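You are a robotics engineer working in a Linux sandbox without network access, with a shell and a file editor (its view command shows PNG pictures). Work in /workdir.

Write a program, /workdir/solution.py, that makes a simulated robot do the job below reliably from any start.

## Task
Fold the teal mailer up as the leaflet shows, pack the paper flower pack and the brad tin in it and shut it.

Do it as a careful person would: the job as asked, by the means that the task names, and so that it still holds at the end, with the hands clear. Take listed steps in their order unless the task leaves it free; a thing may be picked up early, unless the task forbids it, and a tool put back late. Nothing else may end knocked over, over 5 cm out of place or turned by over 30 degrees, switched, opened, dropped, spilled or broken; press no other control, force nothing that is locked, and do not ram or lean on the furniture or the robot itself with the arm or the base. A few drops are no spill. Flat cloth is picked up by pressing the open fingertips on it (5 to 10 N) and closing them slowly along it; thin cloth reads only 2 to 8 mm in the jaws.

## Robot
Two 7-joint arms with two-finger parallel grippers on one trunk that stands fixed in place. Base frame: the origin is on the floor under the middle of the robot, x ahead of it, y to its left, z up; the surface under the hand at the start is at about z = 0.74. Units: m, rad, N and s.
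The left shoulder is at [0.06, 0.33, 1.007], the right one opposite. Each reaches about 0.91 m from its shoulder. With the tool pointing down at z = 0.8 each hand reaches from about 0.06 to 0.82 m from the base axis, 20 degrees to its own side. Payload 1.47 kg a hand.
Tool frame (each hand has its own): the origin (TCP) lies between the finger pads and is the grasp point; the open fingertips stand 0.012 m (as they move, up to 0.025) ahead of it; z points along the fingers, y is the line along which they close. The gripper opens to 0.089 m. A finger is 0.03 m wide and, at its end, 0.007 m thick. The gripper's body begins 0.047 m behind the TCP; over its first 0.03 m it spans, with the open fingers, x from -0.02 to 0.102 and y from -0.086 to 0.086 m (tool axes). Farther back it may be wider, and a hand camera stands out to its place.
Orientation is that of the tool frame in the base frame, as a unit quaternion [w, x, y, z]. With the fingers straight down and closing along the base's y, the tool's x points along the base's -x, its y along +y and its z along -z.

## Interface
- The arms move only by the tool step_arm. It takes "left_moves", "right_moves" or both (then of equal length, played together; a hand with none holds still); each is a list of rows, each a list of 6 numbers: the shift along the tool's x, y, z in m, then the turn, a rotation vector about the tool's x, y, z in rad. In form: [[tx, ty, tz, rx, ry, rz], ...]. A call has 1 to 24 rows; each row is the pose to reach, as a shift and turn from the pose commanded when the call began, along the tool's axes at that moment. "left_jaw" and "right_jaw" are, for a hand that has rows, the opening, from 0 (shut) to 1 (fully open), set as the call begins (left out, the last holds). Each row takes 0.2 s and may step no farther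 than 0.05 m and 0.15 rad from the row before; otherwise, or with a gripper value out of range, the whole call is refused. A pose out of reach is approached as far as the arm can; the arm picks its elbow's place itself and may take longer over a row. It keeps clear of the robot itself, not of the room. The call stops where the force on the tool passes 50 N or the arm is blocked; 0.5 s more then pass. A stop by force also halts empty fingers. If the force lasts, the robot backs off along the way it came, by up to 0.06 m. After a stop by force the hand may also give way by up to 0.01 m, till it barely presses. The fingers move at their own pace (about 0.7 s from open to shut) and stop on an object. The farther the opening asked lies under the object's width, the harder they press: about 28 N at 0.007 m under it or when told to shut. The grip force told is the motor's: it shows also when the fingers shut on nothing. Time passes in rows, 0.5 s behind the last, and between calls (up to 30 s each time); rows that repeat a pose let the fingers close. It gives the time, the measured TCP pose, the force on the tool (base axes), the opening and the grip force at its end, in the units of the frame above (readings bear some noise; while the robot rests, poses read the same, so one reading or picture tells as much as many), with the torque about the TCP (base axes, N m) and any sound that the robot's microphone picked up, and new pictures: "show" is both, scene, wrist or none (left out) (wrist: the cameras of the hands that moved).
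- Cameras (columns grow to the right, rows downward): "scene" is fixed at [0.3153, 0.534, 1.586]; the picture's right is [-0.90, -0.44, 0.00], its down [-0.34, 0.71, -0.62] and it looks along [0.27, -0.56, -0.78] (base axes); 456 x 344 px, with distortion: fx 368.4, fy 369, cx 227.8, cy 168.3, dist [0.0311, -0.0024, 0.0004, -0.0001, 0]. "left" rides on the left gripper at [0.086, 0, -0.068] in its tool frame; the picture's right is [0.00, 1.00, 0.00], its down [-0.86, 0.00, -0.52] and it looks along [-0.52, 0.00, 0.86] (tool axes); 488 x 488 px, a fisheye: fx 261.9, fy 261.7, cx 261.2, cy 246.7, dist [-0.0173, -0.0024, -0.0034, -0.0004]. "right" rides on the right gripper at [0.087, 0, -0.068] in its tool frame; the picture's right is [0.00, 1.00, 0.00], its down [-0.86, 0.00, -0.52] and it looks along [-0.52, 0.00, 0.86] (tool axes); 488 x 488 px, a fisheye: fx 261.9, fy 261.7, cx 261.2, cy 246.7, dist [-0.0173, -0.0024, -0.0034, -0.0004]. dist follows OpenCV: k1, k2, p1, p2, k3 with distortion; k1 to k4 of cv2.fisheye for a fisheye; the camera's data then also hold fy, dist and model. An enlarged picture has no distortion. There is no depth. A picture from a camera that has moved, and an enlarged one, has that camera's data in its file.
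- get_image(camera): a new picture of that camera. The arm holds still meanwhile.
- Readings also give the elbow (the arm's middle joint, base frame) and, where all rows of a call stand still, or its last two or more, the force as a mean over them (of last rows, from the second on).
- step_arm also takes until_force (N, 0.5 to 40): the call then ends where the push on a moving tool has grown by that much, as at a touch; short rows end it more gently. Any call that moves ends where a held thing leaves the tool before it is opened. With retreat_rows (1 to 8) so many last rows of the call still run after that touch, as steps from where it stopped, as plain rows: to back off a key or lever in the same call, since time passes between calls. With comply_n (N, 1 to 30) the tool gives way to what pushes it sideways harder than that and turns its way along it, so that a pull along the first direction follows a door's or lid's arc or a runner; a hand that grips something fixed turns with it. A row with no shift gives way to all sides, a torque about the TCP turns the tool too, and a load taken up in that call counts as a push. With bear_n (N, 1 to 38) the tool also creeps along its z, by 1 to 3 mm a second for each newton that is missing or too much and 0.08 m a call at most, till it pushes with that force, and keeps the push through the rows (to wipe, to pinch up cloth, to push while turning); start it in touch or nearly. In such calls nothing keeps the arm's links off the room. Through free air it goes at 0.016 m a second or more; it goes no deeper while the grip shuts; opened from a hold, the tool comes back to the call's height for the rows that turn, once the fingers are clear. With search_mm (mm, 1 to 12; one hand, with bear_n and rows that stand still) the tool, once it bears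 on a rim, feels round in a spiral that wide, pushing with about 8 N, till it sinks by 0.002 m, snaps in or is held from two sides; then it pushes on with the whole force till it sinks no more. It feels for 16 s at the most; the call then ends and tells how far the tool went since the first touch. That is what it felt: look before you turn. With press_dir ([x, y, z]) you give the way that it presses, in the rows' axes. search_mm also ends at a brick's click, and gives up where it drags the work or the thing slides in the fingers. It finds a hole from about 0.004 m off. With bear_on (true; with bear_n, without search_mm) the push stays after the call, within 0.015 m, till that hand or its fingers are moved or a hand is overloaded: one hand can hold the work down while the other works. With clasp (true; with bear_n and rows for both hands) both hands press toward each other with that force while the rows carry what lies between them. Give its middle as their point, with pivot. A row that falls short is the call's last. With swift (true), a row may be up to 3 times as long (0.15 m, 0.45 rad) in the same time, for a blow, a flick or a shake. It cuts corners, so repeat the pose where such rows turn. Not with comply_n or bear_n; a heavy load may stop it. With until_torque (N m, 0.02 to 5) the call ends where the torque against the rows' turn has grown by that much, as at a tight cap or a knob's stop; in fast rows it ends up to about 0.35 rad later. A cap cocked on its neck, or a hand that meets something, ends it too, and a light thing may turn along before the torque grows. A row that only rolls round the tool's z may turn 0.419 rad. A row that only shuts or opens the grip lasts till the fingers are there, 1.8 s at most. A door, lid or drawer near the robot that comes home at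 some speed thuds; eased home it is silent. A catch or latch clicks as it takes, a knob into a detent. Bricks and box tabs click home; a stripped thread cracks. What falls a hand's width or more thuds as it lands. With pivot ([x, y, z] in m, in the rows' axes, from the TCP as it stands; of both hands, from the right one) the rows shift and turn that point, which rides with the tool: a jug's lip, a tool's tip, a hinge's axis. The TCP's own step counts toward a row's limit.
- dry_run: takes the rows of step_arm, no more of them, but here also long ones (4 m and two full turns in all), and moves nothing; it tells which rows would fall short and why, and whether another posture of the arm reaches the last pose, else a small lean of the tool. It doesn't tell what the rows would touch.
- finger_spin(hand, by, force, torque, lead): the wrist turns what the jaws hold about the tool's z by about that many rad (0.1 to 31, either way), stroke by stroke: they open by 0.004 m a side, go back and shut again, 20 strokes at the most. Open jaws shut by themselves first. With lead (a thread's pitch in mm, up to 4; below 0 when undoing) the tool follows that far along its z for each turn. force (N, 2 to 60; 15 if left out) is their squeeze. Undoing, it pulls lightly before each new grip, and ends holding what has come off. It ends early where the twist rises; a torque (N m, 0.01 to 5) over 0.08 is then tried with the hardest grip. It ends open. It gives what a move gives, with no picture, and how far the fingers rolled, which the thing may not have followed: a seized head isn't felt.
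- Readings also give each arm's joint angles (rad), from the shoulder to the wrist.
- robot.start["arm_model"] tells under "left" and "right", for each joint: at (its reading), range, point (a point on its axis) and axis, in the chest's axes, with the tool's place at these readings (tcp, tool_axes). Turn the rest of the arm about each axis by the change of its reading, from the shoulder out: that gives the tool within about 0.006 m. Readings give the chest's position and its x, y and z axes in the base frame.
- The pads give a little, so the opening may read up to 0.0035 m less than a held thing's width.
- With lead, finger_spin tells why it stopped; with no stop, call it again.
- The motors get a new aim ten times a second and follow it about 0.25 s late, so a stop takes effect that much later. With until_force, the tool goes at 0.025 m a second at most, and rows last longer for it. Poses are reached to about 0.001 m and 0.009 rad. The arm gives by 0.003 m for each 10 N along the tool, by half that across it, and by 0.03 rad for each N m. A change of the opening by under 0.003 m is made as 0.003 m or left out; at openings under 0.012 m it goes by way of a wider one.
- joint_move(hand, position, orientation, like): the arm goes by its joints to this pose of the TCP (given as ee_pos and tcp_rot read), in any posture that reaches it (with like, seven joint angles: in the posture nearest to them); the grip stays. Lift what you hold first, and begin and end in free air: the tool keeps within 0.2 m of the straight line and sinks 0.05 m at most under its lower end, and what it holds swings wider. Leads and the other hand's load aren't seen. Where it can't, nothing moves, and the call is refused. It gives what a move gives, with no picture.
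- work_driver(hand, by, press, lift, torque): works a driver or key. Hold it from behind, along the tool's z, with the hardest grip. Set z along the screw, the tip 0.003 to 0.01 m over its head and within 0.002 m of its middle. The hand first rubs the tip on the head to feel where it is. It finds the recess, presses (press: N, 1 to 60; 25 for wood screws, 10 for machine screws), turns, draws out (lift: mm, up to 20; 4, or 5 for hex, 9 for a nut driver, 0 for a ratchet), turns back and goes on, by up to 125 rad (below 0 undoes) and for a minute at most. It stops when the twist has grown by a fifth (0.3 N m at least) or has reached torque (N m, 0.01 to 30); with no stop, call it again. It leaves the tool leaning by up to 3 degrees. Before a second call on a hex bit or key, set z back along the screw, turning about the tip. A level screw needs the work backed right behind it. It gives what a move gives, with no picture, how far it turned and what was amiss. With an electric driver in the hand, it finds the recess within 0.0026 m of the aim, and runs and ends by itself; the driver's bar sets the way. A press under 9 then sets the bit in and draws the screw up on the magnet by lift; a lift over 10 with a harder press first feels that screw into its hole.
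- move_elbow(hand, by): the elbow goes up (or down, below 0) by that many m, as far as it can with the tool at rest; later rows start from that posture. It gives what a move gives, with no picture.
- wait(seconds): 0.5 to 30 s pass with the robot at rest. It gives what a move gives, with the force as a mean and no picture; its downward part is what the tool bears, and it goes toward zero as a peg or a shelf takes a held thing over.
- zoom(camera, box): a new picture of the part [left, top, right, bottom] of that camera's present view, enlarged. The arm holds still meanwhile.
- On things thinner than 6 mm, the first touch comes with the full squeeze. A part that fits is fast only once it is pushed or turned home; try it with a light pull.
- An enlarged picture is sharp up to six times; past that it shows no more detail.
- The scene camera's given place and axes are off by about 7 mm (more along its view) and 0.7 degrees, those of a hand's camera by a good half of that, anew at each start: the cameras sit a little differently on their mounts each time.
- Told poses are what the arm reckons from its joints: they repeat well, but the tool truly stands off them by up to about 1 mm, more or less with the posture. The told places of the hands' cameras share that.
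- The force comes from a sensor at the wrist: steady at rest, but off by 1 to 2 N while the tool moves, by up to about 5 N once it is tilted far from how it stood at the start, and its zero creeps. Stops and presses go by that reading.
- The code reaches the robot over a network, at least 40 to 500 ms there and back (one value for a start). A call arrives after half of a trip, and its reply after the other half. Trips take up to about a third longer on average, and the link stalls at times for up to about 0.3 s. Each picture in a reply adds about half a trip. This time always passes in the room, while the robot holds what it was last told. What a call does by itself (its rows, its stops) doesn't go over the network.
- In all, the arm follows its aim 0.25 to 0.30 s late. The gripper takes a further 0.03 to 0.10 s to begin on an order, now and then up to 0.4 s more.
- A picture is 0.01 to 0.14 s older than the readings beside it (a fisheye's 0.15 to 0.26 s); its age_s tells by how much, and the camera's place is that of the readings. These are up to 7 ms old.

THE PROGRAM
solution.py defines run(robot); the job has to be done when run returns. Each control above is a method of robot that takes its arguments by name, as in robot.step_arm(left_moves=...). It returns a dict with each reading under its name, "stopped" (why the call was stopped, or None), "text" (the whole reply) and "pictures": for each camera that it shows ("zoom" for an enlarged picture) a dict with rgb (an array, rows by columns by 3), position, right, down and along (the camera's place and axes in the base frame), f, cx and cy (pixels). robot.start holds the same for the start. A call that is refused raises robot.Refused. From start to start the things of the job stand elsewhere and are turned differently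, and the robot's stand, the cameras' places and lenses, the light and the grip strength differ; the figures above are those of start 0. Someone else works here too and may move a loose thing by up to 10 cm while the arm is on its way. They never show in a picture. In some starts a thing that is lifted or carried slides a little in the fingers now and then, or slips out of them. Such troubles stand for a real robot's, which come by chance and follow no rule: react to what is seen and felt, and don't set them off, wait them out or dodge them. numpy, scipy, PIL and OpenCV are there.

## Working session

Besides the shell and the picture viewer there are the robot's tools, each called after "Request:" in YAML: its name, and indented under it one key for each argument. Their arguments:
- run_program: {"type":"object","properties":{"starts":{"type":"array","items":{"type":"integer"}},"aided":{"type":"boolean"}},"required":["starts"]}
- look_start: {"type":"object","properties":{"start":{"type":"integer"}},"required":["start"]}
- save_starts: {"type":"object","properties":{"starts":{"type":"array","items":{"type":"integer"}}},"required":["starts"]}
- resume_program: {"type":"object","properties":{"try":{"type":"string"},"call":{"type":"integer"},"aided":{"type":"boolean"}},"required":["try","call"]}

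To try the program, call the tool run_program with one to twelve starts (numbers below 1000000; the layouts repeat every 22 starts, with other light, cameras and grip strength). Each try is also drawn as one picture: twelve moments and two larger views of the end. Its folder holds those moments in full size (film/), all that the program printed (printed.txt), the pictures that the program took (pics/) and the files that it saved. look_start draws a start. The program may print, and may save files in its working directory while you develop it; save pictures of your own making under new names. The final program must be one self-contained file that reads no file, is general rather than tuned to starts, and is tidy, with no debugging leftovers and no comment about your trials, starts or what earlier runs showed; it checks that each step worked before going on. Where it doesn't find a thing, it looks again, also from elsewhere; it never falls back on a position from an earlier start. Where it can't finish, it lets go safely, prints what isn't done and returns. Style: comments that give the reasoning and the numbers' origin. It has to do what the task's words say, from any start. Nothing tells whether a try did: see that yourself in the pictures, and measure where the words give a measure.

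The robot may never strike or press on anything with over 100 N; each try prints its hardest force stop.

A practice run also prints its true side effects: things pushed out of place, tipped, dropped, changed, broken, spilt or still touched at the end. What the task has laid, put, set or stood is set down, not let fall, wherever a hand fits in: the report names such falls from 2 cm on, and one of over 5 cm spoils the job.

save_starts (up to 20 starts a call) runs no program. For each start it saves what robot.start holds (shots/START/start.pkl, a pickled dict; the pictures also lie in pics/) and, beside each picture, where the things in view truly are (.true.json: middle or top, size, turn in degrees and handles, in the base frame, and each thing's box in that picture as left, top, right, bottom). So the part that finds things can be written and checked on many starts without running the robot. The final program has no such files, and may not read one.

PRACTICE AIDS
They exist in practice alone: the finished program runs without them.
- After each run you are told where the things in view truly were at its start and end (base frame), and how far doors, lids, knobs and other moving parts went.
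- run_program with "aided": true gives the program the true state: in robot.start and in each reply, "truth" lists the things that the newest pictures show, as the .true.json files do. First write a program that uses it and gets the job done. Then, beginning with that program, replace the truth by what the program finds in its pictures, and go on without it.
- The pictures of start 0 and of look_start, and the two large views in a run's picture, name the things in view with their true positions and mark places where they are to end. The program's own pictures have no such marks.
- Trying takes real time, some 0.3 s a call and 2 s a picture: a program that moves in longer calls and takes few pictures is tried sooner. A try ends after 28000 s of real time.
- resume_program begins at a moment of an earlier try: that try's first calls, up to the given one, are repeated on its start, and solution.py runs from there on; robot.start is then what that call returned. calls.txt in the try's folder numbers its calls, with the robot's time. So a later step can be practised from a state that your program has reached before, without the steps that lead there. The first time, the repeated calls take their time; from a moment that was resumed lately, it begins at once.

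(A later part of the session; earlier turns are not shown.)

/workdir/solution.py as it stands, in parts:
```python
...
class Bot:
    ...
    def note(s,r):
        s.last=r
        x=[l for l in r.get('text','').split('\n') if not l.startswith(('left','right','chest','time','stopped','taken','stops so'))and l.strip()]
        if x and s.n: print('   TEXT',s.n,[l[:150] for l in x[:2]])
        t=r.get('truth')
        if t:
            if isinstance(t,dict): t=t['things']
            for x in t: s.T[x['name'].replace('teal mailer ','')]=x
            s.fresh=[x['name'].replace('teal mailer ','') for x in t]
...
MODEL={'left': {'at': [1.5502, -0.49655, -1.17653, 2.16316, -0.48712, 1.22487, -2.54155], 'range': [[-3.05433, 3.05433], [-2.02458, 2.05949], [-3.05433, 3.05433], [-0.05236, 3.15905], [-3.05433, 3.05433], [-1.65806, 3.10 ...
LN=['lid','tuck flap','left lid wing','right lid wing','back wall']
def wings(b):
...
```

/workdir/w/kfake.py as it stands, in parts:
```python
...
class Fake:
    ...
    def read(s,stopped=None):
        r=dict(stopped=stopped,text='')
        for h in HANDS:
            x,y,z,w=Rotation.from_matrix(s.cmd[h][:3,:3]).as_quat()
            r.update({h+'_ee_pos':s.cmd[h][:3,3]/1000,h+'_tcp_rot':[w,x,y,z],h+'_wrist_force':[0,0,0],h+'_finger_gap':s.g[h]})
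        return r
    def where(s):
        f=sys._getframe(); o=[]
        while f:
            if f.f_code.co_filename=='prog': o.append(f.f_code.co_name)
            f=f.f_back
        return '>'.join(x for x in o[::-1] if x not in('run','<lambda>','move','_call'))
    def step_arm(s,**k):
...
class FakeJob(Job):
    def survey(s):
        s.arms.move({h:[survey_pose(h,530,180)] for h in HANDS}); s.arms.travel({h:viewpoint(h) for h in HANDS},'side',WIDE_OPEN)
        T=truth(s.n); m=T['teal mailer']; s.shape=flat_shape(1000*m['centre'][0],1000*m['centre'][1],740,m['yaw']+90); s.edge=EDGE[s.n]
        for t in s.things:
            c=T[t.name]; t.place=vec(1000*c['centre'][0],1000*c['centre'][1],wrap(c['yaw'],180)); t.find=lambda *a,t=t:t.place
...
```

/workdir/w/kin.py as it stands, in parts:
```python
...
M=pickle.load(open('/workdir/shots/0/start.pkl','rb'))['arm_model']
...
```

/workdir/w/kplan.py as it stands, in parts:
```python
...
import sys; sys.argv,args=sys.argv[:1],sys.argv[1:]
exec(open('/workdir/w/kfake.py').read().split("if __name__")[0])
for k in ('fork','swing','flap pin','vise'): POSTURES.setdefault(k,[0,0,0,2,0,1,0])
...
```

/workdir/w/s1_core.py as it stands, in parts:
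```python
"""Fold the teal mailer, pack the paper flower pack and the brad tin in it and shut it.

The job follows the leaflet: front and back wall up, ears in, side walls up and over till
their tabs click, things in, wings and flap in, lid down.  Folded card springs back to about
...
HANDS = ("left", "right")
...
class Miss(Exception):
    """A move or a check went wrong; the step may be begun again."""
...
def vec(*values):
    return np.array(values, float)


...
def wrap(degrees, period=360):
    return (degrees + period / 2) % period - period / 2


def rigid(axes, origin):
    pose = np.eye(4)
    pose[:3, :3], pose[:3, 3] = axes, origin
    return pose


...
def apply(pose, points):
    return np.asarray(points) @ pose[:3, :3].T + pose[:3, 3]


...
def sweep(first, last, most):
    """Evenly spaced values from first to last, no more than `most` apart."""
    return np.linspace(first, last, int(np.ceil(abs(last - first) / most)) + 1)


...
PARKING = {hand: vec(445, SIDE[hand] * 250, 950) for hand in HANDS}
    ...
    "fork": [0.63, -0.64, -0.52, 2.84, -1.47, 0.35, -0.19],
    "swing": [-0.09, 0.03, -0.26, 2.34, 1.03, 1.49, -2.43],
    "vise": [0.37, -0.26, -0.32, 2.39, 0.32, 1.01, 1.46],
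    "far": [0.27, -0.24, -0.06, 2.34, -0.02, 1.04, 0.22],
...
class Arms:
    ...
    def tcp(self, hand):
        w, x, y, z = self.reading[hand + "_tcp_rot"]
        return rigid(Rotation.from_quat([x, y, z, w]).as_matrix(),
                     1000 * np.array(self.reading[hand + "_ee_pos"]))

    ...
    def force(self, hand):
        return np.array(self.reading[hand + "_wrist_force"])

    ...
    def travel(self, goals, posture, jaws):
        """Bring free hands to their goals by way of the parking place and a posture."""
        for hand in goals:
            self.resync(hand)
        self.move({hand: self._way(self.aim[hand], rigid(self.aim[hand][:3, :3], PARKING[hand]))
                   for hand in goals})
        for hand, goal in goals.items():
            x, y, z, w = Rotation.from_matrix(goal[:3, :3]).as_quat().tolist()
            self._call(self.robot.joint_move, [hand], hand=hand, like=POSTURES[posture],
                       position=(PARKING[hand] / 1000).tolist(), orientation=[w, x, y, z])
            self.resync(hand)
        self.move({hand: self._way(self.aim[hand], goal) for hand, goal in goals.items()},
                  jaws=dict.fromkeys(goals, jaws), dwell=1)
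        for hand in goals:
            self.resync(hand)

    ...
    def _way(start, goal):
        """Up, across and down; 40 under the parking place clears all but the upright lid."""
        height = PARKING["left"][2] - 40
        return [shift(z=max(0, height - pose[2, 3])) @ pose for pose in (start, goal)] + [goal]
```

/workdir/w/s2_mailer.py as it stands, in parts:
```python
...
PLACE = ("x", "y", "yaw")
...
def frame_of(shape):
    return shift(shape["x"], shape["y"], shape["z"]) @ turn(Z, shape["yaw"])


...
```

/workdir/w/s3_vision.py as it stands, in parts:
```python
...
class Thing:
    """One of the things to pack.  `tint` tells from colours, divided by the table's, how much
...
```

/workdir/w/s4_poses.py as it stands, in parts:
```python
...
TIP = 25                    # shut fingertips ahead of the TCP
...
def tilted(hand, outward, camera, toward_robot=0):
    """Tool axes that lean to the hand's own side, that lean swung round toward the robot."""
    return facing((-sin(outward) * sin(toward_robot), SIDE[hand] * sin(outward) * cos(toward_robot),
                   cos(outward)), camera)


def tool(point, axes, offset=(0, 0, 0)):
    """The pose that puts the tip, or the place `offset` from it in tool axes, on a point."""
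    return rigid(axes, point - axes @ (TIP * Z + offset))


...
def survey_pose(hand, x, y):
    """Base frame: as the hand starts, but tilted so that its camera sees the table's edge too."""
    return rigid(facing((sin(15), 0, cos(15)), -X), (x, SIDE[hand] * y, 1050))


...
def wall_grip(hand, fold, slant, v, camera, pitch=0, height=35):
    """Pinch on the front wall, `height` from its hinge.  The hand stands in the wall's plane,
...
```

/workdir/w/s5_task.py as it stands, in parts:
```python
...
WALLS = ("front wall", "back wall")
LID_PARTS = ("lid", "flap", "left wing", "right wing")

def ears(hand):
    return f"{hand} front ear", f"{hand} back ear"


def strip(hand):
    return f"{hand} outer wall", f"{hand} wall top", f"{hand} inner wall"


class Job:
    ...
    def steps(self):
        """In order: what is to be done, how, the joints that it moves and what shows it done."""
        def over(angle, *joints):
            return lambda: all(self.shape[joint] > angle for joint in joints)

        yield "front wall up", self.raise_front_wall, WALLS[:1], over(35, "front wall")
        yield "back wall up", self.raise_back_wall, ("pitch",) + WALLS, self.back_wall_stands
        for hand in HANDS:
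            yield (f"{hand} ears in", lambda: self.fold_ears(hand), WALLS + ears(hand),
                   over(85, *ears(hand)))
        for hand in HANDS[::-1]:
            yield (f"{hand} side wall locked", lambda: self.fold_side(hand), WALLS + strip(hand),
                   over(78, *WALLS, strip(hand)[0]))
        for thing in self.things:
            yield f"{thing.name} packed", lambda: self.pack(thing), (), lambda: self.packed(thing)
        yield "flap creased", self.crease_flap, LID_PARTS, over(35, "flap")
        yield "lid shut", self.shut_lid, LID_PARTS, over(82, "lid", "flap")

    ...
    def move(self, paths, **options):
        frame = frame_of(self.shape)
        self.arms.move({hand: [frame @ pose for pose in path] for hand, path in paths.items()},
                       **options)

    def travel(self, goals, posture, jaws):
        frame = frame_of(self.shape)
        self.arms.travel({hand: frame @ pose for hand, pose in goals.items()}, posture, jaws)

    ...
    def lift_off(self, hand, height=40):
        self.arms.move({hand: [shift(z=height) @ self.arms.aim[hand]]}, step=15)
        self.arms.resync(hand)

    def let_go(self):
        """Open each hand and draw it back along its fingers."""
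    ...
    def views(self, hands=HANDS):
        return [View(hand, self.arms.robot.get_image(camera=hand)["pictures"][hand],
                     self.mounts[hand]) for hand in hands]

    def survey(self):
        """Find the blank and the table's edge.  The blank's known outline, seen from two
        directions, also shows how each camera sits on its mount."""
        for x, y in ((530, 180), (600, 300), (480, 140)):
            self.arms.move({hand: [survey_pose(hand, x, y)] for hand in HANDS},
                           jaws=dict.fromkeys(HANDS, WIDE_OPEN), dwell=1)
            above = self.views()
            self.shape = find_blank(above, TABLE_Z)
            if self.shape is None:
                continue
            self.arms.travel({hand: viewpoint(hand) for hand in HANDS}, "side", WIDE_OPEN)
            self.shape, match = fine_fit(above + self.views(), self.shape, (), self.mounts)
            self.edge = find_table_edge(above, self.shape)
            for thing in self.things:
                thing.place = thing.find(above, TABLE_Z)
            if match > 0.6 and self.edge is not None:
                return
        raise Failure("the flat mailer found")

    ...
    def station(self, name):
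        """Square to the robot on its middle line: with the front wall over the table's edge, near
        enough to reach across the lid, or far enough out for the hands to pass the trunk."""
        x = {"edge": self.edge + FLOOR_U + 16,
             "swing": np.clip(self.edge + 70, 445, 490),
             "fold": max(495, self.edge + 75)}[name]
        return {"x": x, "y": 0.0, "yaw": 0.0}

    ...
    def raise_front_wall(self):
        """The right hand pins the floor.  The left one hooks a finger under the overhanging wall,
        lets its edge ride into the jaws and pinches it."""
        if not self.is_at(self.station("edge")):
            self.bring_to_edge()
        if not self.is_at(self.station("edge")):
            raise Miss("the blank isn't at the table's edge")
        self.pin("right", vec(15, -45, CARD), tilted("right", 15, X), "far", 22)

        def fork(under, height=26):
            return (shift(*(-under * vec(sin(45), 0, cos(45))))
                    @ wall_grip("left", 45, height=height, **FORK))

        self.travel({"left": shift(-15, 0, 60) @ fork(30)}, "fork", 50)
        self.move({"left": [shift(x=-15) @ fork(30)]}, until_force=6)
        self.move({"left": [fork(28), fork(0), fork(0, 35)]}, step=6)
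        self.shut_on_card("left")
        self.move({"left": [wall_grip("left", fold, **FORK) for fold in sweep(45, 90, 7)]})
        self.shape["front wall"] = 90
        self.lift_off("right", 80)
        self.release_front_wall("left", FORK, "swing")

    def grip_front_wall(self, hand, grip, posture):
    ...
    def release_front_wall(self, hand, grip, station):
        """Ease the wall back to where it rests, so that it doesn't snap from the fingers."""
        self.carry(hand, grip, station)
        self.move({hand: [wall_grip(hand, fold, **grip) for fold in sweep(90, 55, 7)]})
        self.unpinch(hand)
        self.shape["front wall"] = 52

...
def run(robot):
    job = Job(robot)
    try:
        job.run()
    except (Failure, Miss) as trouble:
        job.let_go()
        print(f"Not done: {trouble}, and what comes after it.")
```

```bash
cd /workdir; python3 - <<'E'
p='/workdir/w/s5_task.py'; s=open(p).read()
s=s.replace('''             "swing": np.clip(self.edge + 70, 445, 490),''','''             "swing": 450,''')
s=s.replace('self.release_front_wall("left", FORK, "swing")','self.release_front_wall("left", FORK, "edge")')
s=s.replace('''            self.arms.move({hand: [survey_pose(hand, x, y)] for hand in HANDS},
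                           jaws=dict.fromkeys(HANDS, WIDE_OPEN), dwell=1)
''','''            self.arms.travel({hand: survey_pose(hand, x, y) for hand in HANDS}, "near", WIDE_OPEN)
''')
open(p,'w').write(s)
p='/workdir/w/kfake.py'; s=open(p).read()
s=s.replace("s.arms.move({h:[survey_pose(h,530,180)] for h in HANDS});","s.arms.travel({h:survey_pose(h,530,180) for h in HANDS},'near',WIDE_OPEN);")
open(p,'w').write(s)
E
(python3 w/kplan.py swing,vise,fork,press 13 21 19 > /tmp/p1.txt &  python3 w/kplan.py wing,side,far,near 13 21 19 > /tmp/p2.txt; wait); cat /tmp/p1.txt /tmp/p2.txt
```

```text
swing 3 segments 25 candidates
  *-0.79 lo  [-0.09, 0.03, -0.26, 2.34, 1.03, 1.49, -2.43] -0.1:0.2 -0.6:1.3 -0.3:0.0 0.9:3.1 1.2:2.0 1.1:1.9 -3.8:-0.9 y0.30:0.35 z1.11
   -0.04 hi  [-1.96, 1.47, 1.57, 2.66, -0.4, 0.63, -1.96] -2.3:-0.4 1.1:1.6 0.8:1.6 1.0:3.2 -0.6:0.3 -0.4:1.5 -2.4:-0.6 y0.46:0.63 z1.02
   -0.04 elz [1.18, -1.73, -1.6, 2.62, -0.75, 0.77, -1.71] 0.8:2.6 -1.8:-1.4 -2.5:-1.6 1.0:3.2 -2.0:-0.1 -0.3:1.5 -2.0:-0.3 y0.48:0.63 z0.92
   -0.06 hi  [1.17, -1.31, -1.53, 2.67, -0.14, 0.59, -2.16] 0.8:2.7 -1.5:-1.0 -2.3:-1.5 1.0:3.2 -0.3:0.4 -0.3:1.6 -2.7:-0.6 y0.45:0.62 z1.02
   -0.06 hi  [1.16, -1.12, -1.47, 2.67, 0.2, 0.6, -2.41] 0.8:2.8 -1.6:-0.8 -2.3:-1.4 1.0:3.2 0.2:0.7 -0.3:1.6 -3.0:-0.7 y0.43:0.62 z1.00
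   -0.16 lo  [1.14, -0.97, -1.43, 2.65, 0.46, 0.65, -2.6] 1.1:2.8 -1.5:-0.7 -2.4:-1.4 1.0:2.9 0.5:0.9 -0.2:1.6 -3.2:-0.7 y0.43:0.61 z1.04
vise 4 segments 40 candidates
  * 0.02 dq  [0.37, -0.26, -0.32, 2.39, 0.32, 1.01, 1.46] -1.9:0.9 -0.6:0.6 -0.4:2.0 2.3:3.0 -0.3:1.0 -0.8:1.0 1.0:2.3 y0.23:0.42 z1.25
    0.23 lo  [1.92, -1.47, -1.02, 2.63, 1.51, -1.31, -0.19] 1.8:2.8 -1.5:-0.8 -1.9:-1.0 1.8:2.8 0.8:2.2 -1.4:-0.8 -0.5:1.0 y0.37:0.59 z1.06
    0.16 lo  [0.83, -0.37, -0.84, 2.44, -2.81, -0.35, -2.03] -0.2:0.8 -0.4:0.6 -0.8:0.5 1.7:2.7 -2.9:-2.3 -1.1:0.3 -2.4:-1.3 y0.27:0.41 z1.21
    0.07 ely [-0.65, -0.8, 0.77, 2.8, 1.48, 0.77, 0.51] -1.4:-0.2 -1.1:-0.6 0.6:1.8 2.2:2.9 0.9:2.4 0.4:1.4 0.5:1.3 y0.10:0.23 z1.14
    0.06 lo  [-1.12, 1.64, 2.15, 2.62, 1.44, -1.49, -0.21] -1.2:-0.4 1.2:1.6 1.4:2.1 1.8:2.8 0.8:2.0 -1.6:-1.1 -0.4:0.7 y0.40:0.58 z1.02
    0.02 dq  [0.52, -0.62, -0.36, 2.93, 0.42, 0.12, 1.2] -1.9:0.9 -0.6:0.6 -0.4:2.0 2.3:3.0 -0.3:1.0 -0.8:1.0 1.0:2.3 y0.23:0.42 z1.25
fork 3 segments 45 candidates
  * 0.14 dq  [0.63, -0.64, -0.52, 2.84, -1.47, 0.35, -0.19] 0.4:1.0 -0.7:0.3 -0.6:0.3 2.2:2.9 -1.9:-0.0 0.3:0.8 -0.9:1.2 y0.25:0.44 z1.26
    0.22 hi  [-1.57, 1.66, 2.05, 2.87, -1.89, 1.55, -0.32] -1.6:-0.3 1.0:1.7 1.4:2.2 2.1:2.9 -2.3:-1.3 1.3:1.8 -0.3:1.0 y0.36:0.62 z1.00
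    0.20 hi  [1.57, -1.67, -1.1, 2.87, -1.89, 1.56, -0.32] 1.6:2.9 -1.7:-1.0 -1.8:-1.0 2.1:2.9 -2.3:-1.3 1.4:1.8 -0.3:1.0 y0.36:0.62 z1.00
    0.19 hi  [0.24, -0.56, -0.18, 2.87, -1.28, 0.13, -0.3] -0.1:0.7 -0.7:0.4 -0.2:0.9 2.2:3.0 -1.9:-0.2 0.1:0.9 -0.8:1.2 y0.26:0.39 z1.27
    0.12 ely [-0.41, -0.45, 0.57, 2.51, -2.78, -0.25, 1.46] -2.0:-0.4 -1.1:-0.4 0.6:2.2 1.6:2.6 -2.8:-2.1 -1.1:-0.0 1.4:2.0 y0.11:0.27 z1.14
    0.12 ely [-0.21, -0.63, 0.75, 2.92, 0.94, 0.02, -1.93] -1.5:0.0 -1.3:-0.6 0.8:2.5 2.2:3.0 0.7:1.5 -0.4:0.9 -1.9:-0.9 y0.13:0.28 z1.10
press 3 segments 43 candidates
  * 0.42 dq  [0.09, -0.24, 0.1, 2.34, 0.03, 1.04, 1.75] -0.0:0.4 -0.3:1.0 -0.0:0.4 1.0:2.4 -0.2:0.3 0.8:1.2 1.4:2.4 y0.25:0.33 z1.15
    0.42 dq  [0.32, -0.26, -0.23, 2.38, 0.24, 1.0, 1.54] 0.2:0.6 -0.3:1.0 -0.2:0.1 1.0:2.4 -0.1:0.4 0.8:1.2 1.4:2.3 y0.23:0.35 z1.15
    0.42 dq  [-0.08, -0.25, 0.14, 2.37, 0.35, 1.03, 1.45] -0.3:0.2 -0.3:1.0 0.1:0.5 1.0:2.4 -0.3:0.4 0.8:1.2 1.4:2.4 y0.26:0.34 z1.15
    0.42 dq  [0.72, -0.31, -0.61, 2.38, 0.1, 0.98, 1.65] 0.5:0.9 -0.3:1.0 -0.7:-0.3 1.0:2.4 -0.1:0.7 0.8:1.3 1.3:2.2 y0.20:0.38 z1.14
    0.42 dq  [-0.36, -0.27, 0.41, 2.37, 0.43, 1.06, 1.39] -0.6:0.1 -0.3:1.0 0.4:0.9 1.0:2.4 -0.5:0.5 0.8:1.2 1.3:2.5 y0.29:0.37 z1.14
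    0.26 dq  [0.99, -0.4, -0.85, 2.38, -0.04, 0.98, 1.77] 0.6:1.3 -0.5:1.1 -1.2:-0.5 1.0:2.4 -0.3:1.0 0.8:1.4 1.2:2.1 y0.17:0.42 z1.13
wing 6 segments 35 candidates
  * 0.05 hi  [-1.4, 1.77, 2.01, 2.28, -1.08, 1.63, -0.6] -1.9:-0.4 0.7:1.7 1.2:2.1 1.8:3.1 -2.8:-1.1 1.1:2.0 -0.6:2.5 y0.38:0.61 z0.99
    0.11 hi  [-0.59, -0.24, 0.53, 2.34, 0.61, 1.16, -1.93] -0.7:0.6 -0.6:0.4 -0.3:0.7 1.9:3.0 -2.7:0.6 0.2:1.4 -1.9:2.9 y0.24:0.37 z1.26
    0.08 hi  [-0.19, -0.21, 0.16, 2.35, 0.53, 1.11, -1.86] -0.2:0.9 -0.6:0.3 -0.4:0.3 1.9:3.0 -2.7:0.5 0.3:1.4 -1.9:3.0 y0.22:0.40 z1.27
    0.05 hi  [-0.87, -0.3, 0.79, 2.33, 0.69, 1.22, -1.99] -1.1:0.4 -0.6:0.5 -0.2:1.1 1.9:3.0 -2.7:0.8 0.2:1.5 -2.1:3.0 y0.24:0.38 z1.26
    0.02 hi  [0.27, -0.22, -0.27, 2.36, 0.43, 1.07, -1.79] 0.3:1.4 -0.8:0.4 -0.8:-0.1 1.9:3.1 -2.7:0.6 0.3:1.3 -1.8:3.0 y0.19:0.48 z1.26
   -0.01 ely [-2.32, 0.31, 2.36, 2.37, 0.26, 1.02, -1.64] -2.3:0.1 -1.6:0.3 0.0:2.4 1.9:3.0 -0.7:0.8 -0.6:1.1 -1.8:1.4 y0.08:0.40 z0.99
side 6 segments 32 candidates
  * 0.32 lo  [-0.22, -0.03, -0.07, 2.35, 0.97, 1.4, -2.35] -0.3:0.1 -0.1:0.7 -0.1:0.3 1.8:2.5 0.9:2.0 0.6:1.4 -2.7:-2.2 y0.31:0.35 z1.19
    0.52 err [1.32, -1.01, -1.43, 2.44, -0.04, 0.91, -1.54] 1.3:2.3 -1.2:-1.0 -2.1:-1.4 1.9:2.6 -0.2:0.0 -0.3:0.9 -1.7:-1.4 y0.51:0.59 z1.08
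    0.52 err [-1.77, 1.28, 1.7, 2.43, -0.36, 0.96, -1.28] -1.8:-0.8 1.1:1.4 0.9:1.7 1.9:2.6 -0.7:-0.3 -0.3:1.0 -1.5:-0.9 y0.50:0.62 z1.03
    0.52 err [-1.81, 1.04, 1.71, 2.44, -0.08, 0.91, -1.51] -1.8:-0.8 1.0:1.3 1.1:1.7 1.9:2.6 -0.3:-0.0 -0.3:0.9 -1.7:-1.3 y0.51:0.60 z1.07
    0.51 elz [1.37, -1.29, -1.44, 2.42, -0.38, 0.97, -1.27] 1.4:2.4 -1.5:-1.1 -2.2:-1.4 1.9:2.6 -0.8:-0.3 -0.3:1.0 -1.4:-0.9 y0.50:0.62 z1.02
    0.49 dq  [1.25, -0.65, -1.4, 2.42, 0.39, 0.97, -1.89] 1.2:2.3 -1.2:-0.6 -2.2:-1.4 1.9:2.6 0.3:0.5 -0.3:1.0 -2.2:-1.8 y0.50:0.55 z1.10
far 14 segments 34 candidates
  * 0.41 hi  [0.27, -0.24, -0.06, 2.34, -0.02, 1.04, 0.22] -0.5:0.7 -0.4:0.8 -0.4:0.6 1.4:2.8 -0.5:0.5 0.3:1.2 -0.5:1.8 y0.20:0.37 z1.21
    0.51 elz [-1.24, 1.32, 2.01, 2.23, -1.09, 1.75, 0.41] -1.5:-0.1 0.8:1.5 1.2:2.1 1.3:2.6 -1.6:-0.9 1.1:1.7 0.4:2.4 y0.33:0.61 z1.02
    0.41 hi  [0.26, -0.24, -0.05, 2.34, -0.01, 1.04, -0.46] -0.7:0.6 -0.5:0.8 -0.3:0.7 1.4:2.8 -0.5:0.5 0.3:1.2 -0.5:1.8 y0.21:0.38 z1.21
    0.38 ely [0.54, -0.25, -0.31, 2.34, -0.09, 1.04, -0.4] -0.3:0.9 -0.4:0.8 -0.6:0.4 1.4:2.8 -0.4:0.6 0.3:1.2 -0.6:1.8 y0.19:0.38 z1.21
    0.30 hi  [-1.5, 0.83, 1.97, 2.28, -0.77, 1.34, 0.16] -2.7:-0.0 -0.8:1.1 0.9:2.8 1.4:2.7 -1.2:0.6 0.4:1.4 -0.3:2.1 y0.20:0.56 z1.15
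    0.24 ely [0.91, -0.3, -0.66, 2.33, -0.21, 1.06, -0.3] -0.0:1.5 -0.5:0.8 -1.0:0.2 1.4:2.8 -0.4:0.8 0.4:1.2 -0.8:1.9 y0.15:0.45 z1.20
near 11 segments 34 candidates
  * 0.39 lo  [-1.2, 1.15, 1.85, 2.1, -0.85, 1.65, -2.2] -1.6:-0.3 0.9:1.4 1.3:2.1 1.4:2.5 -1.5:-0.7 0.8:2.0 -2.7:-1.6 y0.37:0.61 z1.05
    0.41 lo  [-1.37, 1.29, 2.05, 2.39, -1.18, 1.59, -2.04] -1.5:-0.4 1.0:1.5 1.4:2.1 1.4:2.5 -1.6:-0.8 1.0:2.0 -2.6:-1.6 y0.38:0.61 z1.01
    0.24 hi  [1.65, -1.08, -1.1, 2.4, -1.06, 1.4, -2.12] 1.5:2.8 -1.3:-0.8 -1.9:-1.1 1.4:2.5 -1.5:-0.6 0.7:1.9 -2.7:-1.6 y0.37:0.60 z1.07
    0.14 elz [-1.2, 1.58, 2.12, 2.37, -1.34, 1.89, -1.96] -1.4:-0.3 1.2:1.9 1.6:2.2 1.3:2.5 -1.9:-1.0 1.4:2.2 -2.7:-1.6 y0.37:0.60 z0.93
   -0.00 hi  [-0.11, 0.12, 0.38, 1.93, 3.03, -0.93, 0.32] -0.1:0.6 0.1:1.0 0.2:0.4 0.8:1.9 2.8:3.1 -1.3:-0.8 0.2:1.0 y0.16:0.35 z1.13
   -0.00 ely [-1.74, -0.72, 1.44, 2.01, -2.3, -1.18, -0.59] -2.7:-1.7 -1.3:-0.6 1.4:2.0 0.9:2.0 -2.4:-2.0 -1.5:-1.1 -0.6:0.3 y0.08:0.27 z1.07
```

```bash
cd /workdir; python3 - <<'E'
p='/workdir/w/s5_task.py'; s=open(p).read()
s=s.replace('''        self.shape["front wall"] = 90
        self.lift_off("right", 80)
        self.release_front_wall("left", FORK, "edge")
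''','''        self.move({"right": [tool(vec(*point), tilted("right", 15, X))
                             for point in ((15, -45, 35), (15, -200, 120))]}, step=30)
        self.move({"left": [wall_grip("left", fold, **FORK)
                            for fold in np.r_[sweep(90, 125, 7), sweep(125, 90, 7)]]})
        self.release_front_wall("left", FORK, "swing")
''')
s=s.replace("sweep(90, 55, 7)","sweep(90, 70, 7)").replace('self.shape["front wall"] = 52','self.shape["front wall"] = 68')
s=s.replace('over(35, "front wall")','over(55, "front wall")')
open(p,'w').write(s)
p='/workdir/w/s1_core.py'; s=open(p).read()
s=s.replace('''        self.move({hand: self._way(self.aim[hand], rigid(self.aim[hand][:3, :3], PARKING[hand]))
                   for hand in goals})
''','''        try:
            self.move({hand: self._way(self.aim[hand], rigid(self.aim[hand][:3, :3], PARKING[hand]))
                       for hand in goals})
        except Miss:
            # Falling short on a joint limit does no harm here, for the joint move makes it up.
            if self.reading["stopped"]:
                raise
''')
open(p,'w').write(s)
E
(python3 w/kplan.py swing,fork 13 21 19 > /tmp/p1.txt &  python3 w/kplan.py vise 13 21 19 > /tmp/p2.txt; wait); cat /tmp/p1.txt /tmp/p2.txt
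```

```text
swing 2 segments 36 candidates
  *-0.31 lo  [-0.09, 0.03, -0.26, 2.34, 1.03, 1.49, -2.43] -0.1:0.2 -0.3:1.4 -0.3:0.0 0.8:2.8 1.1:1.8 1.1:1.9 -3.4:-0.8 y0.30:0.35 z1.05
    0.22 hi  [-1.9, 1.31, 1.63, 2.58, -0.2, 0.73, -1.82] -1.9:-0.4 1.1:1.6 1.0:1.6 0.8:2.9 -0.3:0.3 -0.1:1.6 -2.1:-0.5 y0.43:0.62 z1.00
    0.22 hi  [1.21, -1.04, -1.47, 2.58, 0.21, 0.73, -2.14] 1.2:2.8 -1.5:-0.9 -2.3:-1.4 0.8:2.9 0.2:0.6 -0.1:1.6 -2.5:-0.6 y0.41:0.60 z1.02
    0.21 hi  [1.23, -1.24, -1.5, 2.58, -0.09, 0.72, -1.91] 1.2:2.8 -1.6:-1.0 -2.2:-1.5 0.8:2.9 -0.2:0.4 -0.1:1.6 -2.2:-0.5 y0.42:0.61 z1.01
    0.18 elz [-1.88, 1.66, 1.61, 2.54, -0.66, 0.88, -1.48] -1.9:-0.4 1.4:1.8 0.9:1.6 0.8:2.9 -1.3:-0.0 -0.0:1.6 -1.6:-0.4 y0.44:0.63 z0.96
    0.17 elz [1.26, -1.68, -1.54, 2.54, -0.67, 0.89, -1.47] 1.2:2.7 -1.8:-1.5 -2.3:-1.5 0.8:2.9 -1.4:-0.1 -0.0:1.6 -1.5:-0.4 y0.44:0.63 z0.95
fork 3 segments 45 candidates
  * 0.21 dq  [0.63, -0.64, -0.52, 2.84, -1.47, 0.35, -0.19] 0.3:1.0 -0.7:0.8 -0.5:0.3 1.4:2.9 -1.9:0.3 0.3:1.5 -1.2:1.2 y0.24:0.43 z1.21
    0.22 hi  [-1.57, 1.66, 2.05, 2.87, -1.89, 1.55, -0.32] -1.6:-0.3 1.0:1.7 1.4:2.2 1.4:2.9 -2.3:-0.9 1.3:1.9 -0.5:1.0 y0.37:0.62 z1.00
    0.20 hi  [1.57, -1.67, -1.1, 2.87, -1.89, 1.56, -0.32] 1.6:2.9 -1.7:-1.0 -1.8:-1.0 1.4:2.9 -2.3:-0.9 1.3:1.9 -0.5:1.0 y0.37:0.62 z1.00
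    0.19 hi  [0.24, -0.56, -0.18, 2.87, -1.28, 0.13, -0.3] -0.1:0.7 -0.7:0.9 -0.2:0.9 1.4:3.0 -1.9:-0.0 0.1:1.5 -1.3:1.2 y0.26:0.39 z1.19
    0.12 ely [-0.21, -0.63, 0.75, 2.92, 0.94, 0.02, -1.93] -2.2:0.0 -1.3:-0.5 0.7:2.5 1.4:3.0 0.5:1.5 -0.4:1.7 -1.9:-0.9 y0.11:0.28 z1.11
    0.11 ely [-0.12, -0.62, 0.55, 2.98, 0.43, -0.03, -1.54] -2.3:0.1 -1.1:-0.2 0.3:2.6 1.4:3.0 -0.3:0.8 -0.3:1.6 -1.6:-0.5 y0.14:0.31 z1.17
vise 4 segments 41 candidates
  *-0.56 dq  [0.37, -0.26, -0.32, 2.39, 0.32, 1.01, 1.46] 0.4:1.0 -0.5:0.2 -0.6:0.1 2.3:2.8 0.2:1.9 -0.0:1.0 0.4:1.8 y0.25:0.38 z1.28
    0.32 ely [-0.71, -0.65, 0.72, 2.64, 1.06, 0.91, 0.83] -1.5:-0.4 -0.8:-0.2 0.6:2.0 2.3:2.7 0.7:1.8 0.2:1.2 0.7:1.4 y0.16:0.24 z1.23
    0.21 lo  [-0.03, -0.05, -0.09, 2.22, -2.54, -0.73, -2.16] -0.1:0.3 -0.1:0.6 -0.1:0.3 1.7:2.3 -2.8:-2.5 -1.1:-0.1 -2.2:-1.4 y0.27:0.34 z1.22
    0.14 dq  [1.94, -1.23, -1.1, 2.32, 1.91, -1.2, -0.38] 1.9:2.8 -1.2:-0.5 -1.9:-1.1 1.8:2.5 1.3:2.3 -1.3:-0.5 -0.6:0.6 y0.35:0.56 z1.12
    0.11 ely [1.41, 0.58, -1.84, 2.32, -1.94, -1.16, -2.7] 1.0:1.9 0.4:0.9 -1.9:-1.2 1.8:2.5 -2.1:-1.3 -1.5:-0.8 -2.7:-2.0 y0.11:0.21 z1.16
    0.10 dq  [2.48, 0.62, -2.46, 2.64, 1.03, 0.88, 0.85] 1.6:2.7 0.1:0.7 -2.5:-1.1 2.3:2.7 0.7:1.8 0.1:1.2 0.7:1.5 y0.17:0.24 z1.24
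```

```bash
cd /workdir; python3 - <<'E'
p='/workdir/w/s1_core.py'; s=open(p).read()
s=s.replace('"swing": [-0.09, 0.03, -0.26, 2.34, 1.03, 1.49, -2.43]','"swing": [-1.9, 1.31, 1.63, 2.58, -0.2, 0.73, -1.82]')
s=s.replace('"vise": [0.37, -0.26, -0.32, 2.39, 0.32, 1.01, 1.46]','"vise": [-0.62, -0.6, 0.62, 2.64, 1.05, 0.85, 0.85]')
open(p,'w').write(s)
E
python3 w/kfake.py $(seq 0 21) | grep -v "right wing hi" | cut -c1-150
cat > w/dev.py <<'E'


# ======================= development only =======================
import pickle, sys, time as _time
CHEAT = True
FROM = None      # name of the step to begin with when resuming
UNTIL = None
np.set_printoptions(precision=1, suppress=True, linewidth=200)
TN = {'tuck flap': 'flap', 'left lid wing': 'left wing', 'right lid wing': 'right wing'}
short = lambda k: ''.join(w[0] for w in k.split()).upper() if ' ' in k else k


class Spy:
    def __init__(s, robot):
        s.r = robot; s.Refused = robot.Refused; s.start = robot.start; s.n = 0; s.T = {}; s.fresh = set(); s.note(robot.start)
        s.pics = []
    def note(s, r):
        t = r.get('truth')
        if t:
            for x in (t['things'] if isinstance(t, dict) else t):
                k = x['name'].replace('teal mailer ', ''); k = TN.get(k, k); s.T[k] = x; s.fresh.add(k)
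    def __getattr__(s, name):
        def call(**k):
            if name != 'get_image': s.fresh = set()
            r = getattr(s.r, name)(**k); s.n += 1; s.note(r)
            if name == 'get_image': s.pics.append((k['camera'], r['pictures'][k['camera']]))
            else:
                f = sys._getframe(); o = []
                while f:
                    if f.f_code.co_filename == __file__ and f.f_code.co_name not in ('call', '_call', 'run', '<lambda>', 'move'): o.append(f'{f.f_code.co_name}:{f.f_lineno}')
                    f = f.f_back
                job = s.job; out = f'{s.n} {name[0]} ' + '>'.join(o[::-1])
                F = frame_of(job.shape) if job.shape else np.eye(4)
                for h in HANDS:
                    if h + '_moves' in k or k.get('hand') == h or np.abs(r[h + '_wrist_force']).max() > 4:
                        w, x, y, z = r[h + '_tcp_rot']; T = rigid(Rotation.from_quat([x, y, z, w]).as_matrix(), 1000 * np.array(r[h + '_ee_pos']))
                        out += f" {h[0].upper()}{apply(np.linalg.inv(F) @ T, TIP * Z)} F{np.array(r[h + '_wrist_force'])} g{1000 * r[h + '_finger_gap']:.1f}"
                        if name == 'joint_move': out += f" q{np.round(r[h + '_joint angles'], 2).tolist()}"
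                x = [l for l in r['text'].split('\n') if not l.startswith(('left_', 'right_', 'chest', 'time', 'taken', 'stops so')) and l.strip()]
                if x: out += ' | ' + ' '.join(x)[:200]
                if s.fresh: out += ' || ' + s.brief()
                with open('log.txt', 'a') as fh: fh.write(out + '\n')
            return r
        return call
    def brief(s):
        m = s.T.get('teal mailer'); o = ''
        if 'teal mailer' in s.fresh: o = f"M({1000*m['centre'][0]:.0f},{1000*m['centre'][1]:.0f},{wrap(m['yaw']+90):.0f},t{m['tilt']}) "
        return o + ' '.join(f"{short(k)}={v['now']:.0f}" for k, v in s.T.items() if k in s.fresh and abs(v.get('now', 0)) > .9)
    def shape(s, old):
        m = s.T['teal mailer']; out = dict(old)
        out.update(x=1000 * m['centre'][0], y=1000 * m['centre'][1], yaw=wrap(m['yaw'] + 90))
        for pair in ('outer wall', 'wall top', 'back ear'):
            a, b = 'left ' + pair, 'right ' + pair
            if a in s.fresh and b in s.fresh and pair == 'outer wall':
                d = np.array(s.T[a]['pivot']) - s.T[b]['pivot']; out['yaw'] = np.degrees(np.arctan2(d[1], d[0])) - 90
        for k in out:
            if k in s.fresh and 'now' in s.T[k]: out[k] = s.T[k]['now']
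        return out


class DevJob(Job):
    def record(s, kind, before, joints=()):
        spy = s.arms.robot; true = spy.shape(s.shape) if spy.T else None
        pickle.dump(dict(kind=kind, pics=spy.pics, before=before, after=s.shape, true=true, T=spy.T, fresh=spy.fresh, joints=joints, mounts=s.mounts, edge=s.edge), open(f'look{spy.n:03d}.pkl', 'wb')); spy.pics = []
        names = PLACE + tuple(joints)
        if true: print(f'[{spy.n}] {kind}', ' '.join(f"{short(k)}={true[k]:.0f}({s.shape[k] - true[k]:+.1f}{'' if k in spy.fresh or k in PLACE else '?'})" for k in names))
        else: print(f'[{spy.n}] {kind}', ' '.join(f"{short(k)}={s.shape[k]:.1f}" for k in names))
        if CHEAT and true: s.shape = true
    def survey(s):
        if FROM is None:
            super().survey(); s.record('survey', None); T = s.arms.robot.T
            print('  edge', s.edge, s.mounts, [(t.place, t.name in T and T[t.name]['centre'][:2], t.name in T and T[t.name]['yaw']) for t in s.things])
        else:
            st = pickle.loads(STATE); s.shape, s.edge, s.mounts = st['shape'], st['edge'], st['mounts']
            for t, p in zip(s.things, st['places']): t.place = p
    def look(s, joints):
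        before = dict(s.shape)
        try: super().look(joints)
        except Failure:
            if not (CHEAT and s.arms.robot.T): raise
            print('  LOST')
        finally: s.record('look', before, joints)
    def check_back_wall(s):
        before = dict(s.shape)
        try: super().check_back_wall()
        except Miss:
            if not (CHEAT and s.arms.robot.T): raise
        finally: s.record('wall', before, WALLS[1:])
        if not 85.5 < s.shape['back wall'] < 91: raise Miss('true back wall off')
    def steps(s):
        on = FROM is None
        for step in super().steps():
            on = on or step[0] == FROM
            if not on: continue
            print(f'[{s.arms.robot.n}] == {step[0]}')
            pickle.dump(dict(shape={k: float(v) for k, v in s.shape.items()}, edge=s.edge, mounts=s.mounts, places=[t.place for t in s.things], n=s.arms.robot.n), open(f"state_{step[0].replace(' ', '_')}.pkl", 'wb'))
            yield step
            if step[0] == UNTIL: return


_find = Thing.find
def _find_logged(thing, views, z):
    p = _find(thing, views, z); spy = SPY; t = spy.T.get(thing.name)
    if spy.job.edge is not None and len(spy.pics) <= 2:
        pickle.dump(dict(kind='thing', name=thing.name, pics=spy.pics, T=spy.T, fresh=spy.fresh, mounts=spy.job.mounts, z=z), open(f'thing{spy.n:03d}.pkl', 'wb')); spy.pics = []
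    true = t and vec(1000 * t['centre'][0], 1000 * t['centre'][1], wrap(t['yaw'], 180))
    print(f'[{spy.n}]   {thing.name}', p, '' if t is None or p is None else p - true)
    return true if CHEAT and t and thing.name in spy.fresh else p
Thing.find = _find_logged


def run(robot):
    global SPY
    SPY = Spy(robot); job = SPY.job = DevJob(SPY)
    try: job.run(); print('ALL DONE', SPY.n)
    except (Failure, Miss) as trouble:
        job.let_go(); print(f"Not done: {trouble}")
E
cat > w/build.sh <<'E'
#!/bin/bash
# build.sh            -> final program ; build.sh dev [K=V ...] -> with logging ; RUN=dir FROM=step resumes
cd /workdir; cat w/s1_core.py w/s2_mailer.py w/s3_vision.py w/s4_poses.py w/s5_task.py > solution.py
if [ "$1" = dev ]; then cat w/dev.py >> solution.py; shift; for kv in "$@"; do echo "$kv" >> solution.py; done
if [ -n "$FROM" ]; then python3 - >> solution.py <<P
import glob,pickle,sys
b=open(glob.glob('/workdir/runs/${RUN}_*')[0]+'/state_'+'$FROM'.replace(' ','_')+'.pkl','rb').read()
print('FROM =',repr('$FROM')); print('STATE =',repr(b)); print('resume at',pickle.loads(b)['n'],file=sys.stderr)
P
fi; fi
python3 -m py_compile solution.py
E
chmod +x w/build.sh; w/build.sh dev "TRIES=2" "UNTIL='back wall up'"
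```

```text
start 0 calls 318 time 749 pics 40
   right vise dq -0.59 fold_ears>release_front_wall>unpinch [-1.12 -0.13  1.92  2.58  1.38  0.11  0.99]
   left vise dq -0.59 fold_ears>release_front_wall>unpinch [-1.12 -0.13  1.92  2.58  1.38  0.11  0.99]
start 1 calls 292 time 709 pics 34
   left start hi -0.24 travel [-0.05 -0.24  0.24  2.34  0.07  1.04  3.29]
   right start hi -0.25 travel [ 0.   -0.24  0.19  2.34  0.05  1.04  3.31]
   right vise dq -0.39 fold_ears>release_front_wall>unpinch [-1.25 -0.17  2.01  2.54  1.39  0.16  0.97]
   left vise dq -0.39 fold_ears>release_front_wall>unpinch [-1.25 -0.17  2.01  2.54  1.39  0.16  0.97]
   left vise dq -0.15 fold_side>square_walls>grip_front_wall>pinch>travel>travel [-0.54 -0.44  1.28  2.65  1.4   0.4   1.05]
start 2 calls 304 time 729 pics 37
   right start hi -0.13 travel [-0.47 -0.29  0.63  2.33  0.2   1.05  3.18]
   right vise dq -0.59 fold_ears>release_front_wall>unpinch [-1.12 -0.13  1.92  2.58  1.38  0.11  0.99]
   left vise dq -0.59 fold_ears>release_front_wall>unpinch [-1.12 -0.13  1.92  2.58  1.38  0.11  0.99]
start 3 calls 292 time 709 pics 34
   right start hi 0.06 travel [-0.89 -0.46  0.99  2.32  0.42  1.12  3.  ]
   right vise dq -0.48 fold_ears>release_front_wall>unpinch [-1.23 -0.16  2.    2.55  1.39  0.15  0.97]
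   left vise dq -0.48 fold_ears>release_front_wall>unpinch [-1.23 -0.16  2.    2.55  1.39  0.15  0.97]
   left vise dq -0.04 fold_side>square_walls>grip_front_wall>pinch>travel>travel [-0.53 -0.46  1.27  2.66  1.41  0.41  1.05]
start 4 calls 304 time 728 pics 37
   right vise dq -0.38 fold_ears>release_front_wall>unpinch [-1.26 -0.17  2.02  2.54  1.39  0.17  0.97]
   left vise dq -0.38 fold_ears>release_front_wall>unpinch [-1.26 -0.17  2.02  2.54  1.39  0.17  0.97]
   left vise dq -0.18 fold_side>square_walls>grip_front_wall>pinch>travel>travel [-0.55 -0.43  1.28  2.64  1.39  0.39  1.05]
start 5 calls 318 time 752 pics 40
   right start hi -0.15 travel [-0.38 -0.28  0.55  2.34  0.16  1.05  3.21]
   right vise dq -0.59 fold_ears>release_front_wall>unpinch [-1.12 -0.13  1.92  2.58  1.38  0.11  0.99]
   left vise dq -0.59 fold_ears>release_front_wall>unpinch [-1.12 -0.13  1.92  2.58  1.38  0.11  0.99]
start 6 calls 305 time 735 pics 37
   left start hi -0.19 travel [-0.25 -0.26  0.43  2.34  0.12  1.04  3.25]
   right vise dq -0.44 fold_ears>release_front_wall>unpinch [-1.24 -0.17  2.    2.55  1.39  0.16  0.97]
   left vise dq -0.44 fold_ears>release_front_wall>unpinch [-1.24 -0.17  2.    2.55  1.39  0.16  0.97]
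   left vise dq -0.09 fold_side>square_walls>grip_front_wall>pinch>travel>travel [-0.53 -0.45  1.27  2.65  1.4   0.4   1.05]
start 7 calls 318 time 751 pics 40
   right vise dq -0.59 fold_ears>release_front_wall>unpinch [-1.12 -0.13  1.92  2.58  1.38  0.11  0.99]
   left vise dq -0.59 fold_ears>release_front_wall>unpinch [-1.12 -0.13  1.92  2.58  1.38  0.11  0.99]
start 8 calls 317 time 750 pics 40
   right vise dq -0.59 fold_ears>release_front_wall>unpinch [-1.12 -0.13  1.92  2.58  1.38  0.11  0.99]
   left vise dq -0.59 fold_ears>release_front_wall>unpinch [-1.12 -0.13  1.92  2.58  1.38  0.11  0.99]
start 9 calls 318 time 753 pics 40
   right vise dq -0.31 fold_ears>release_front_wall>unpinch [-1.28 -0.18  2.03  2.53  1.39  0.17  0.97]
   left vise dq -0.31 fold_ears>release_front_wall>unpinch [-1.28 -0.18  2.03  2.53  1.39  0.17  0.97]
   left vise dq -0.21 fold_side>square_walls>grip_front_wall>pinch>travel>travel [-0.55 -0.42  1.28  2.64  1.39  0.39  1.05]
start 10 calls 317 time 751 pics 40
   right vise dq -0.59 fold_ears>release_front_wall>unpinch [-1.12 -0.13  1.92  2.58  1.38  0.11  0.99]
   left vise dq -0.59 fold_ears>release_front_wall>unpinch [-1.12 -0.13  1.92  2.58  1.38  0.11  0.99]
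start 11 calls 318 time 753 pics 40
   right vise dq -0.59 fold_ears>release_front_wall>unpinch [-1.12 -0.13  1.92  2.58  1.38  0.11  0.99]
   left vise dq -0.59 fold_ears>release_front_wall>unpinch [-1.12 -0.13  1.92  2.58  1.38  0.11  0.99]
start 12 calls 304 time 730 pics 37
   left start hi -0.2 travel [-0.22 -0.26  0.4   2.34  0.11  1.04  3.25]
   right start hi -0.14 travel [-0.43 -0.29  0.6   2.34  0.18  1.05  3.19]
   right vise dq -0.39 fold_ears>release_front_wall>unpinch [-1.25 -0.17  2.01  2.54  1.39  0.16  0.97]
   left vise dq -0.39 fold_ears>release_front_wall>unpinch [-1.25 -0.17  2.01  2.54  1.39  0.16  0.97]
   left vise dq -0.15 fold_side>square_walls>grip_front_wall>pinch>travel>travel [-0.54 -0.44  1.28  2.65  1.4   0.4   1.05]
start 13 calls 317 time 750 pics 40
   right vise dq -0.59 fold_ears>release_front_wall>unpinch [-1.12 -0.13  1.92  2.58  1.38  0.11  0.99]
   left vise dq -0.59 fold_ears>release_front_wall>unpinch [-1.12 -0.13  1.92  2.58  1.38  0.11  0.99]
start 14 calls 304 time 729 pics 37
   right start lo -0.15 travel [-0.75 -0.38  0.88  2.33  0.33  1.09 -3.21]
   right vise dq -0.42 fold_ears>release_front_wall>unpinch [-1.24 -0.17  2.01  2.54  1.39  0.16  0.97]
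   left vise dq -0.42 fold_ears>release_front_wall>unpinch [-1.24 -0.17  2.01  2.54  1.39  0.16  0.97]
   left vise dq -0.12 fold_side>square_walls>grip_front_wall>pinch>travel>travel [-0.54 -0.44  1.27  2.65  1.4   0.4   1.05]
start 15 calls 305 time 734 pics 37
   right vise dq -0.35 fold_ears>release_front_wall>unpinch [-1.27 -0.18  2.03  2.54  1.39  0.17  0.97]
   left vise dq -0.34 fold_ears>release_front_wall>unpinch [-1.27 -0.18  2.03  2.54  1.39  0.17  0.97]
   left vise dq -0.2 fold_side>square_walls>grip_front_wall>pinch>travel>travel [-0.55 -0.42  1.28  2.64  1.39  0.39  1.05]
start 16 calls 304 time 730 pics 37
   left start hi -0.2 travel [-0.23 -0.26  0.41  2.34  0.12  1.04  3.25]
   right start hi -0.13 travel [-0.47 -0.29  0.63  2.33  0.2   1.06  3.18]
   right vise dq -0.38 fold_ears>release_front_wall>unpinch [-1.26 -0.17  2.02  2.54  1.39  0.17  0.97]
   left vise dq -0.38 fold_ears>release_front_wall>unpinch [-1.26 -0.17  2.02  2.54  1.39  0.17  0.97]
   left vise dq -0.18 fold_side>square_walls>grip_front_wall>pinch>travel>travel [-0.55 -0.43  1.28  2.64  1.39  0.39  1.05]
start 17 calls 318 time 756 pics 40
   right vise dq -0.59 fold_ears>release_front_wall>unpinch [-1.12 -0.13  1.92  2.58  1.38  0.11  0.99]
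   left vise dq -0.59 fold_ears>release_front_wall>unpinch [-1.12 -0.13  1.92  2.58  1.38  0.11  0.99]
start 18 calls 317 time 750 pics 40
   right vise dq -0.59 fold_ears>release_front_wall>unpinch [-1.12 -0.13  1.92  2.58  1.38  0.11  0.99]
   left vise dq -0.59 fold_ears>release_front_wall>unpinch [-1.12 -0.13  1.92  2.58  1.38  0.11  0.99]
start 19 calls 305 time 733 pics 37
   left start hi -0.06 travel [-0.67 -0.35  0.81  2.33  0.29  1.07  3.11]
   right start hi -0.13 travel [-0.46 -0.29  0.62  2.33  0.19  1.05  3.19]
   right vise dq -0.44 fold_ears>release_front_wall>unpinch [-1.24 -0.17  2.    2.55  1.39  0.16  0.97]
   left vise dq -0.44 fold_ears>release_front_wall>unpinch [-1.24 -0.17  2.    2.55  1.39  0.16  0.97]
   left vise dq -0.09 fold_side>square_walls>grip_front_wall>pinch>travel>travel [-0.53 -0.45  1.27  2.65  1.4   0.4   1.05]
start 20 calls 317 time 750 pics 40
   right vise dq -0.59 fold_ears>release_front_wall>unpinch [-1.12 -0.13  1.92  2.58  1.38  0.11  0.99]
   left vise dq -0.59 fold_ears>release_front_wall>unpinch [-1.12 -0.13  1.92  2.58  1.38  0.11  0.99]
start 21 calls 318 time 757 pics 40
   right start hi 0.06 travel [-0.9  -0.47  1.    2.32  0.43  1.12  2.99]
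   right vise dq -0.59 fold_ears>release_front_wall>unpinch [-1.12 -0.13  1.92  2.58  1.38  0.11  0.99]
   left vise dq -0.59 fold_ears>release_front_wall>unpinch [-1.12 -0.13  1.92  2.58  1.38  0.11  0.99]
```

```bash
cd /workdir; sed -i 's/"vise": \[.*\],/"vise": [-0.03, -0.05, -0.09, 2.22, -2.54, -0.73, -2.16],/' w/s1_core.py; python3 w/kfake.py 0 1 9 10 | grep -v -e "right wing hi" -e " start " | cut -c1-150; w/build.sh dev "TRIES=2" "UNTIL='right ears in'"
```

```text
start 0 calls 318 time 749 pics 40
start 1 calls 292 time 709 pics 34
start 9 calls 318 time 753 pics 40
start 10 calls 317 time 751 pics 40
```

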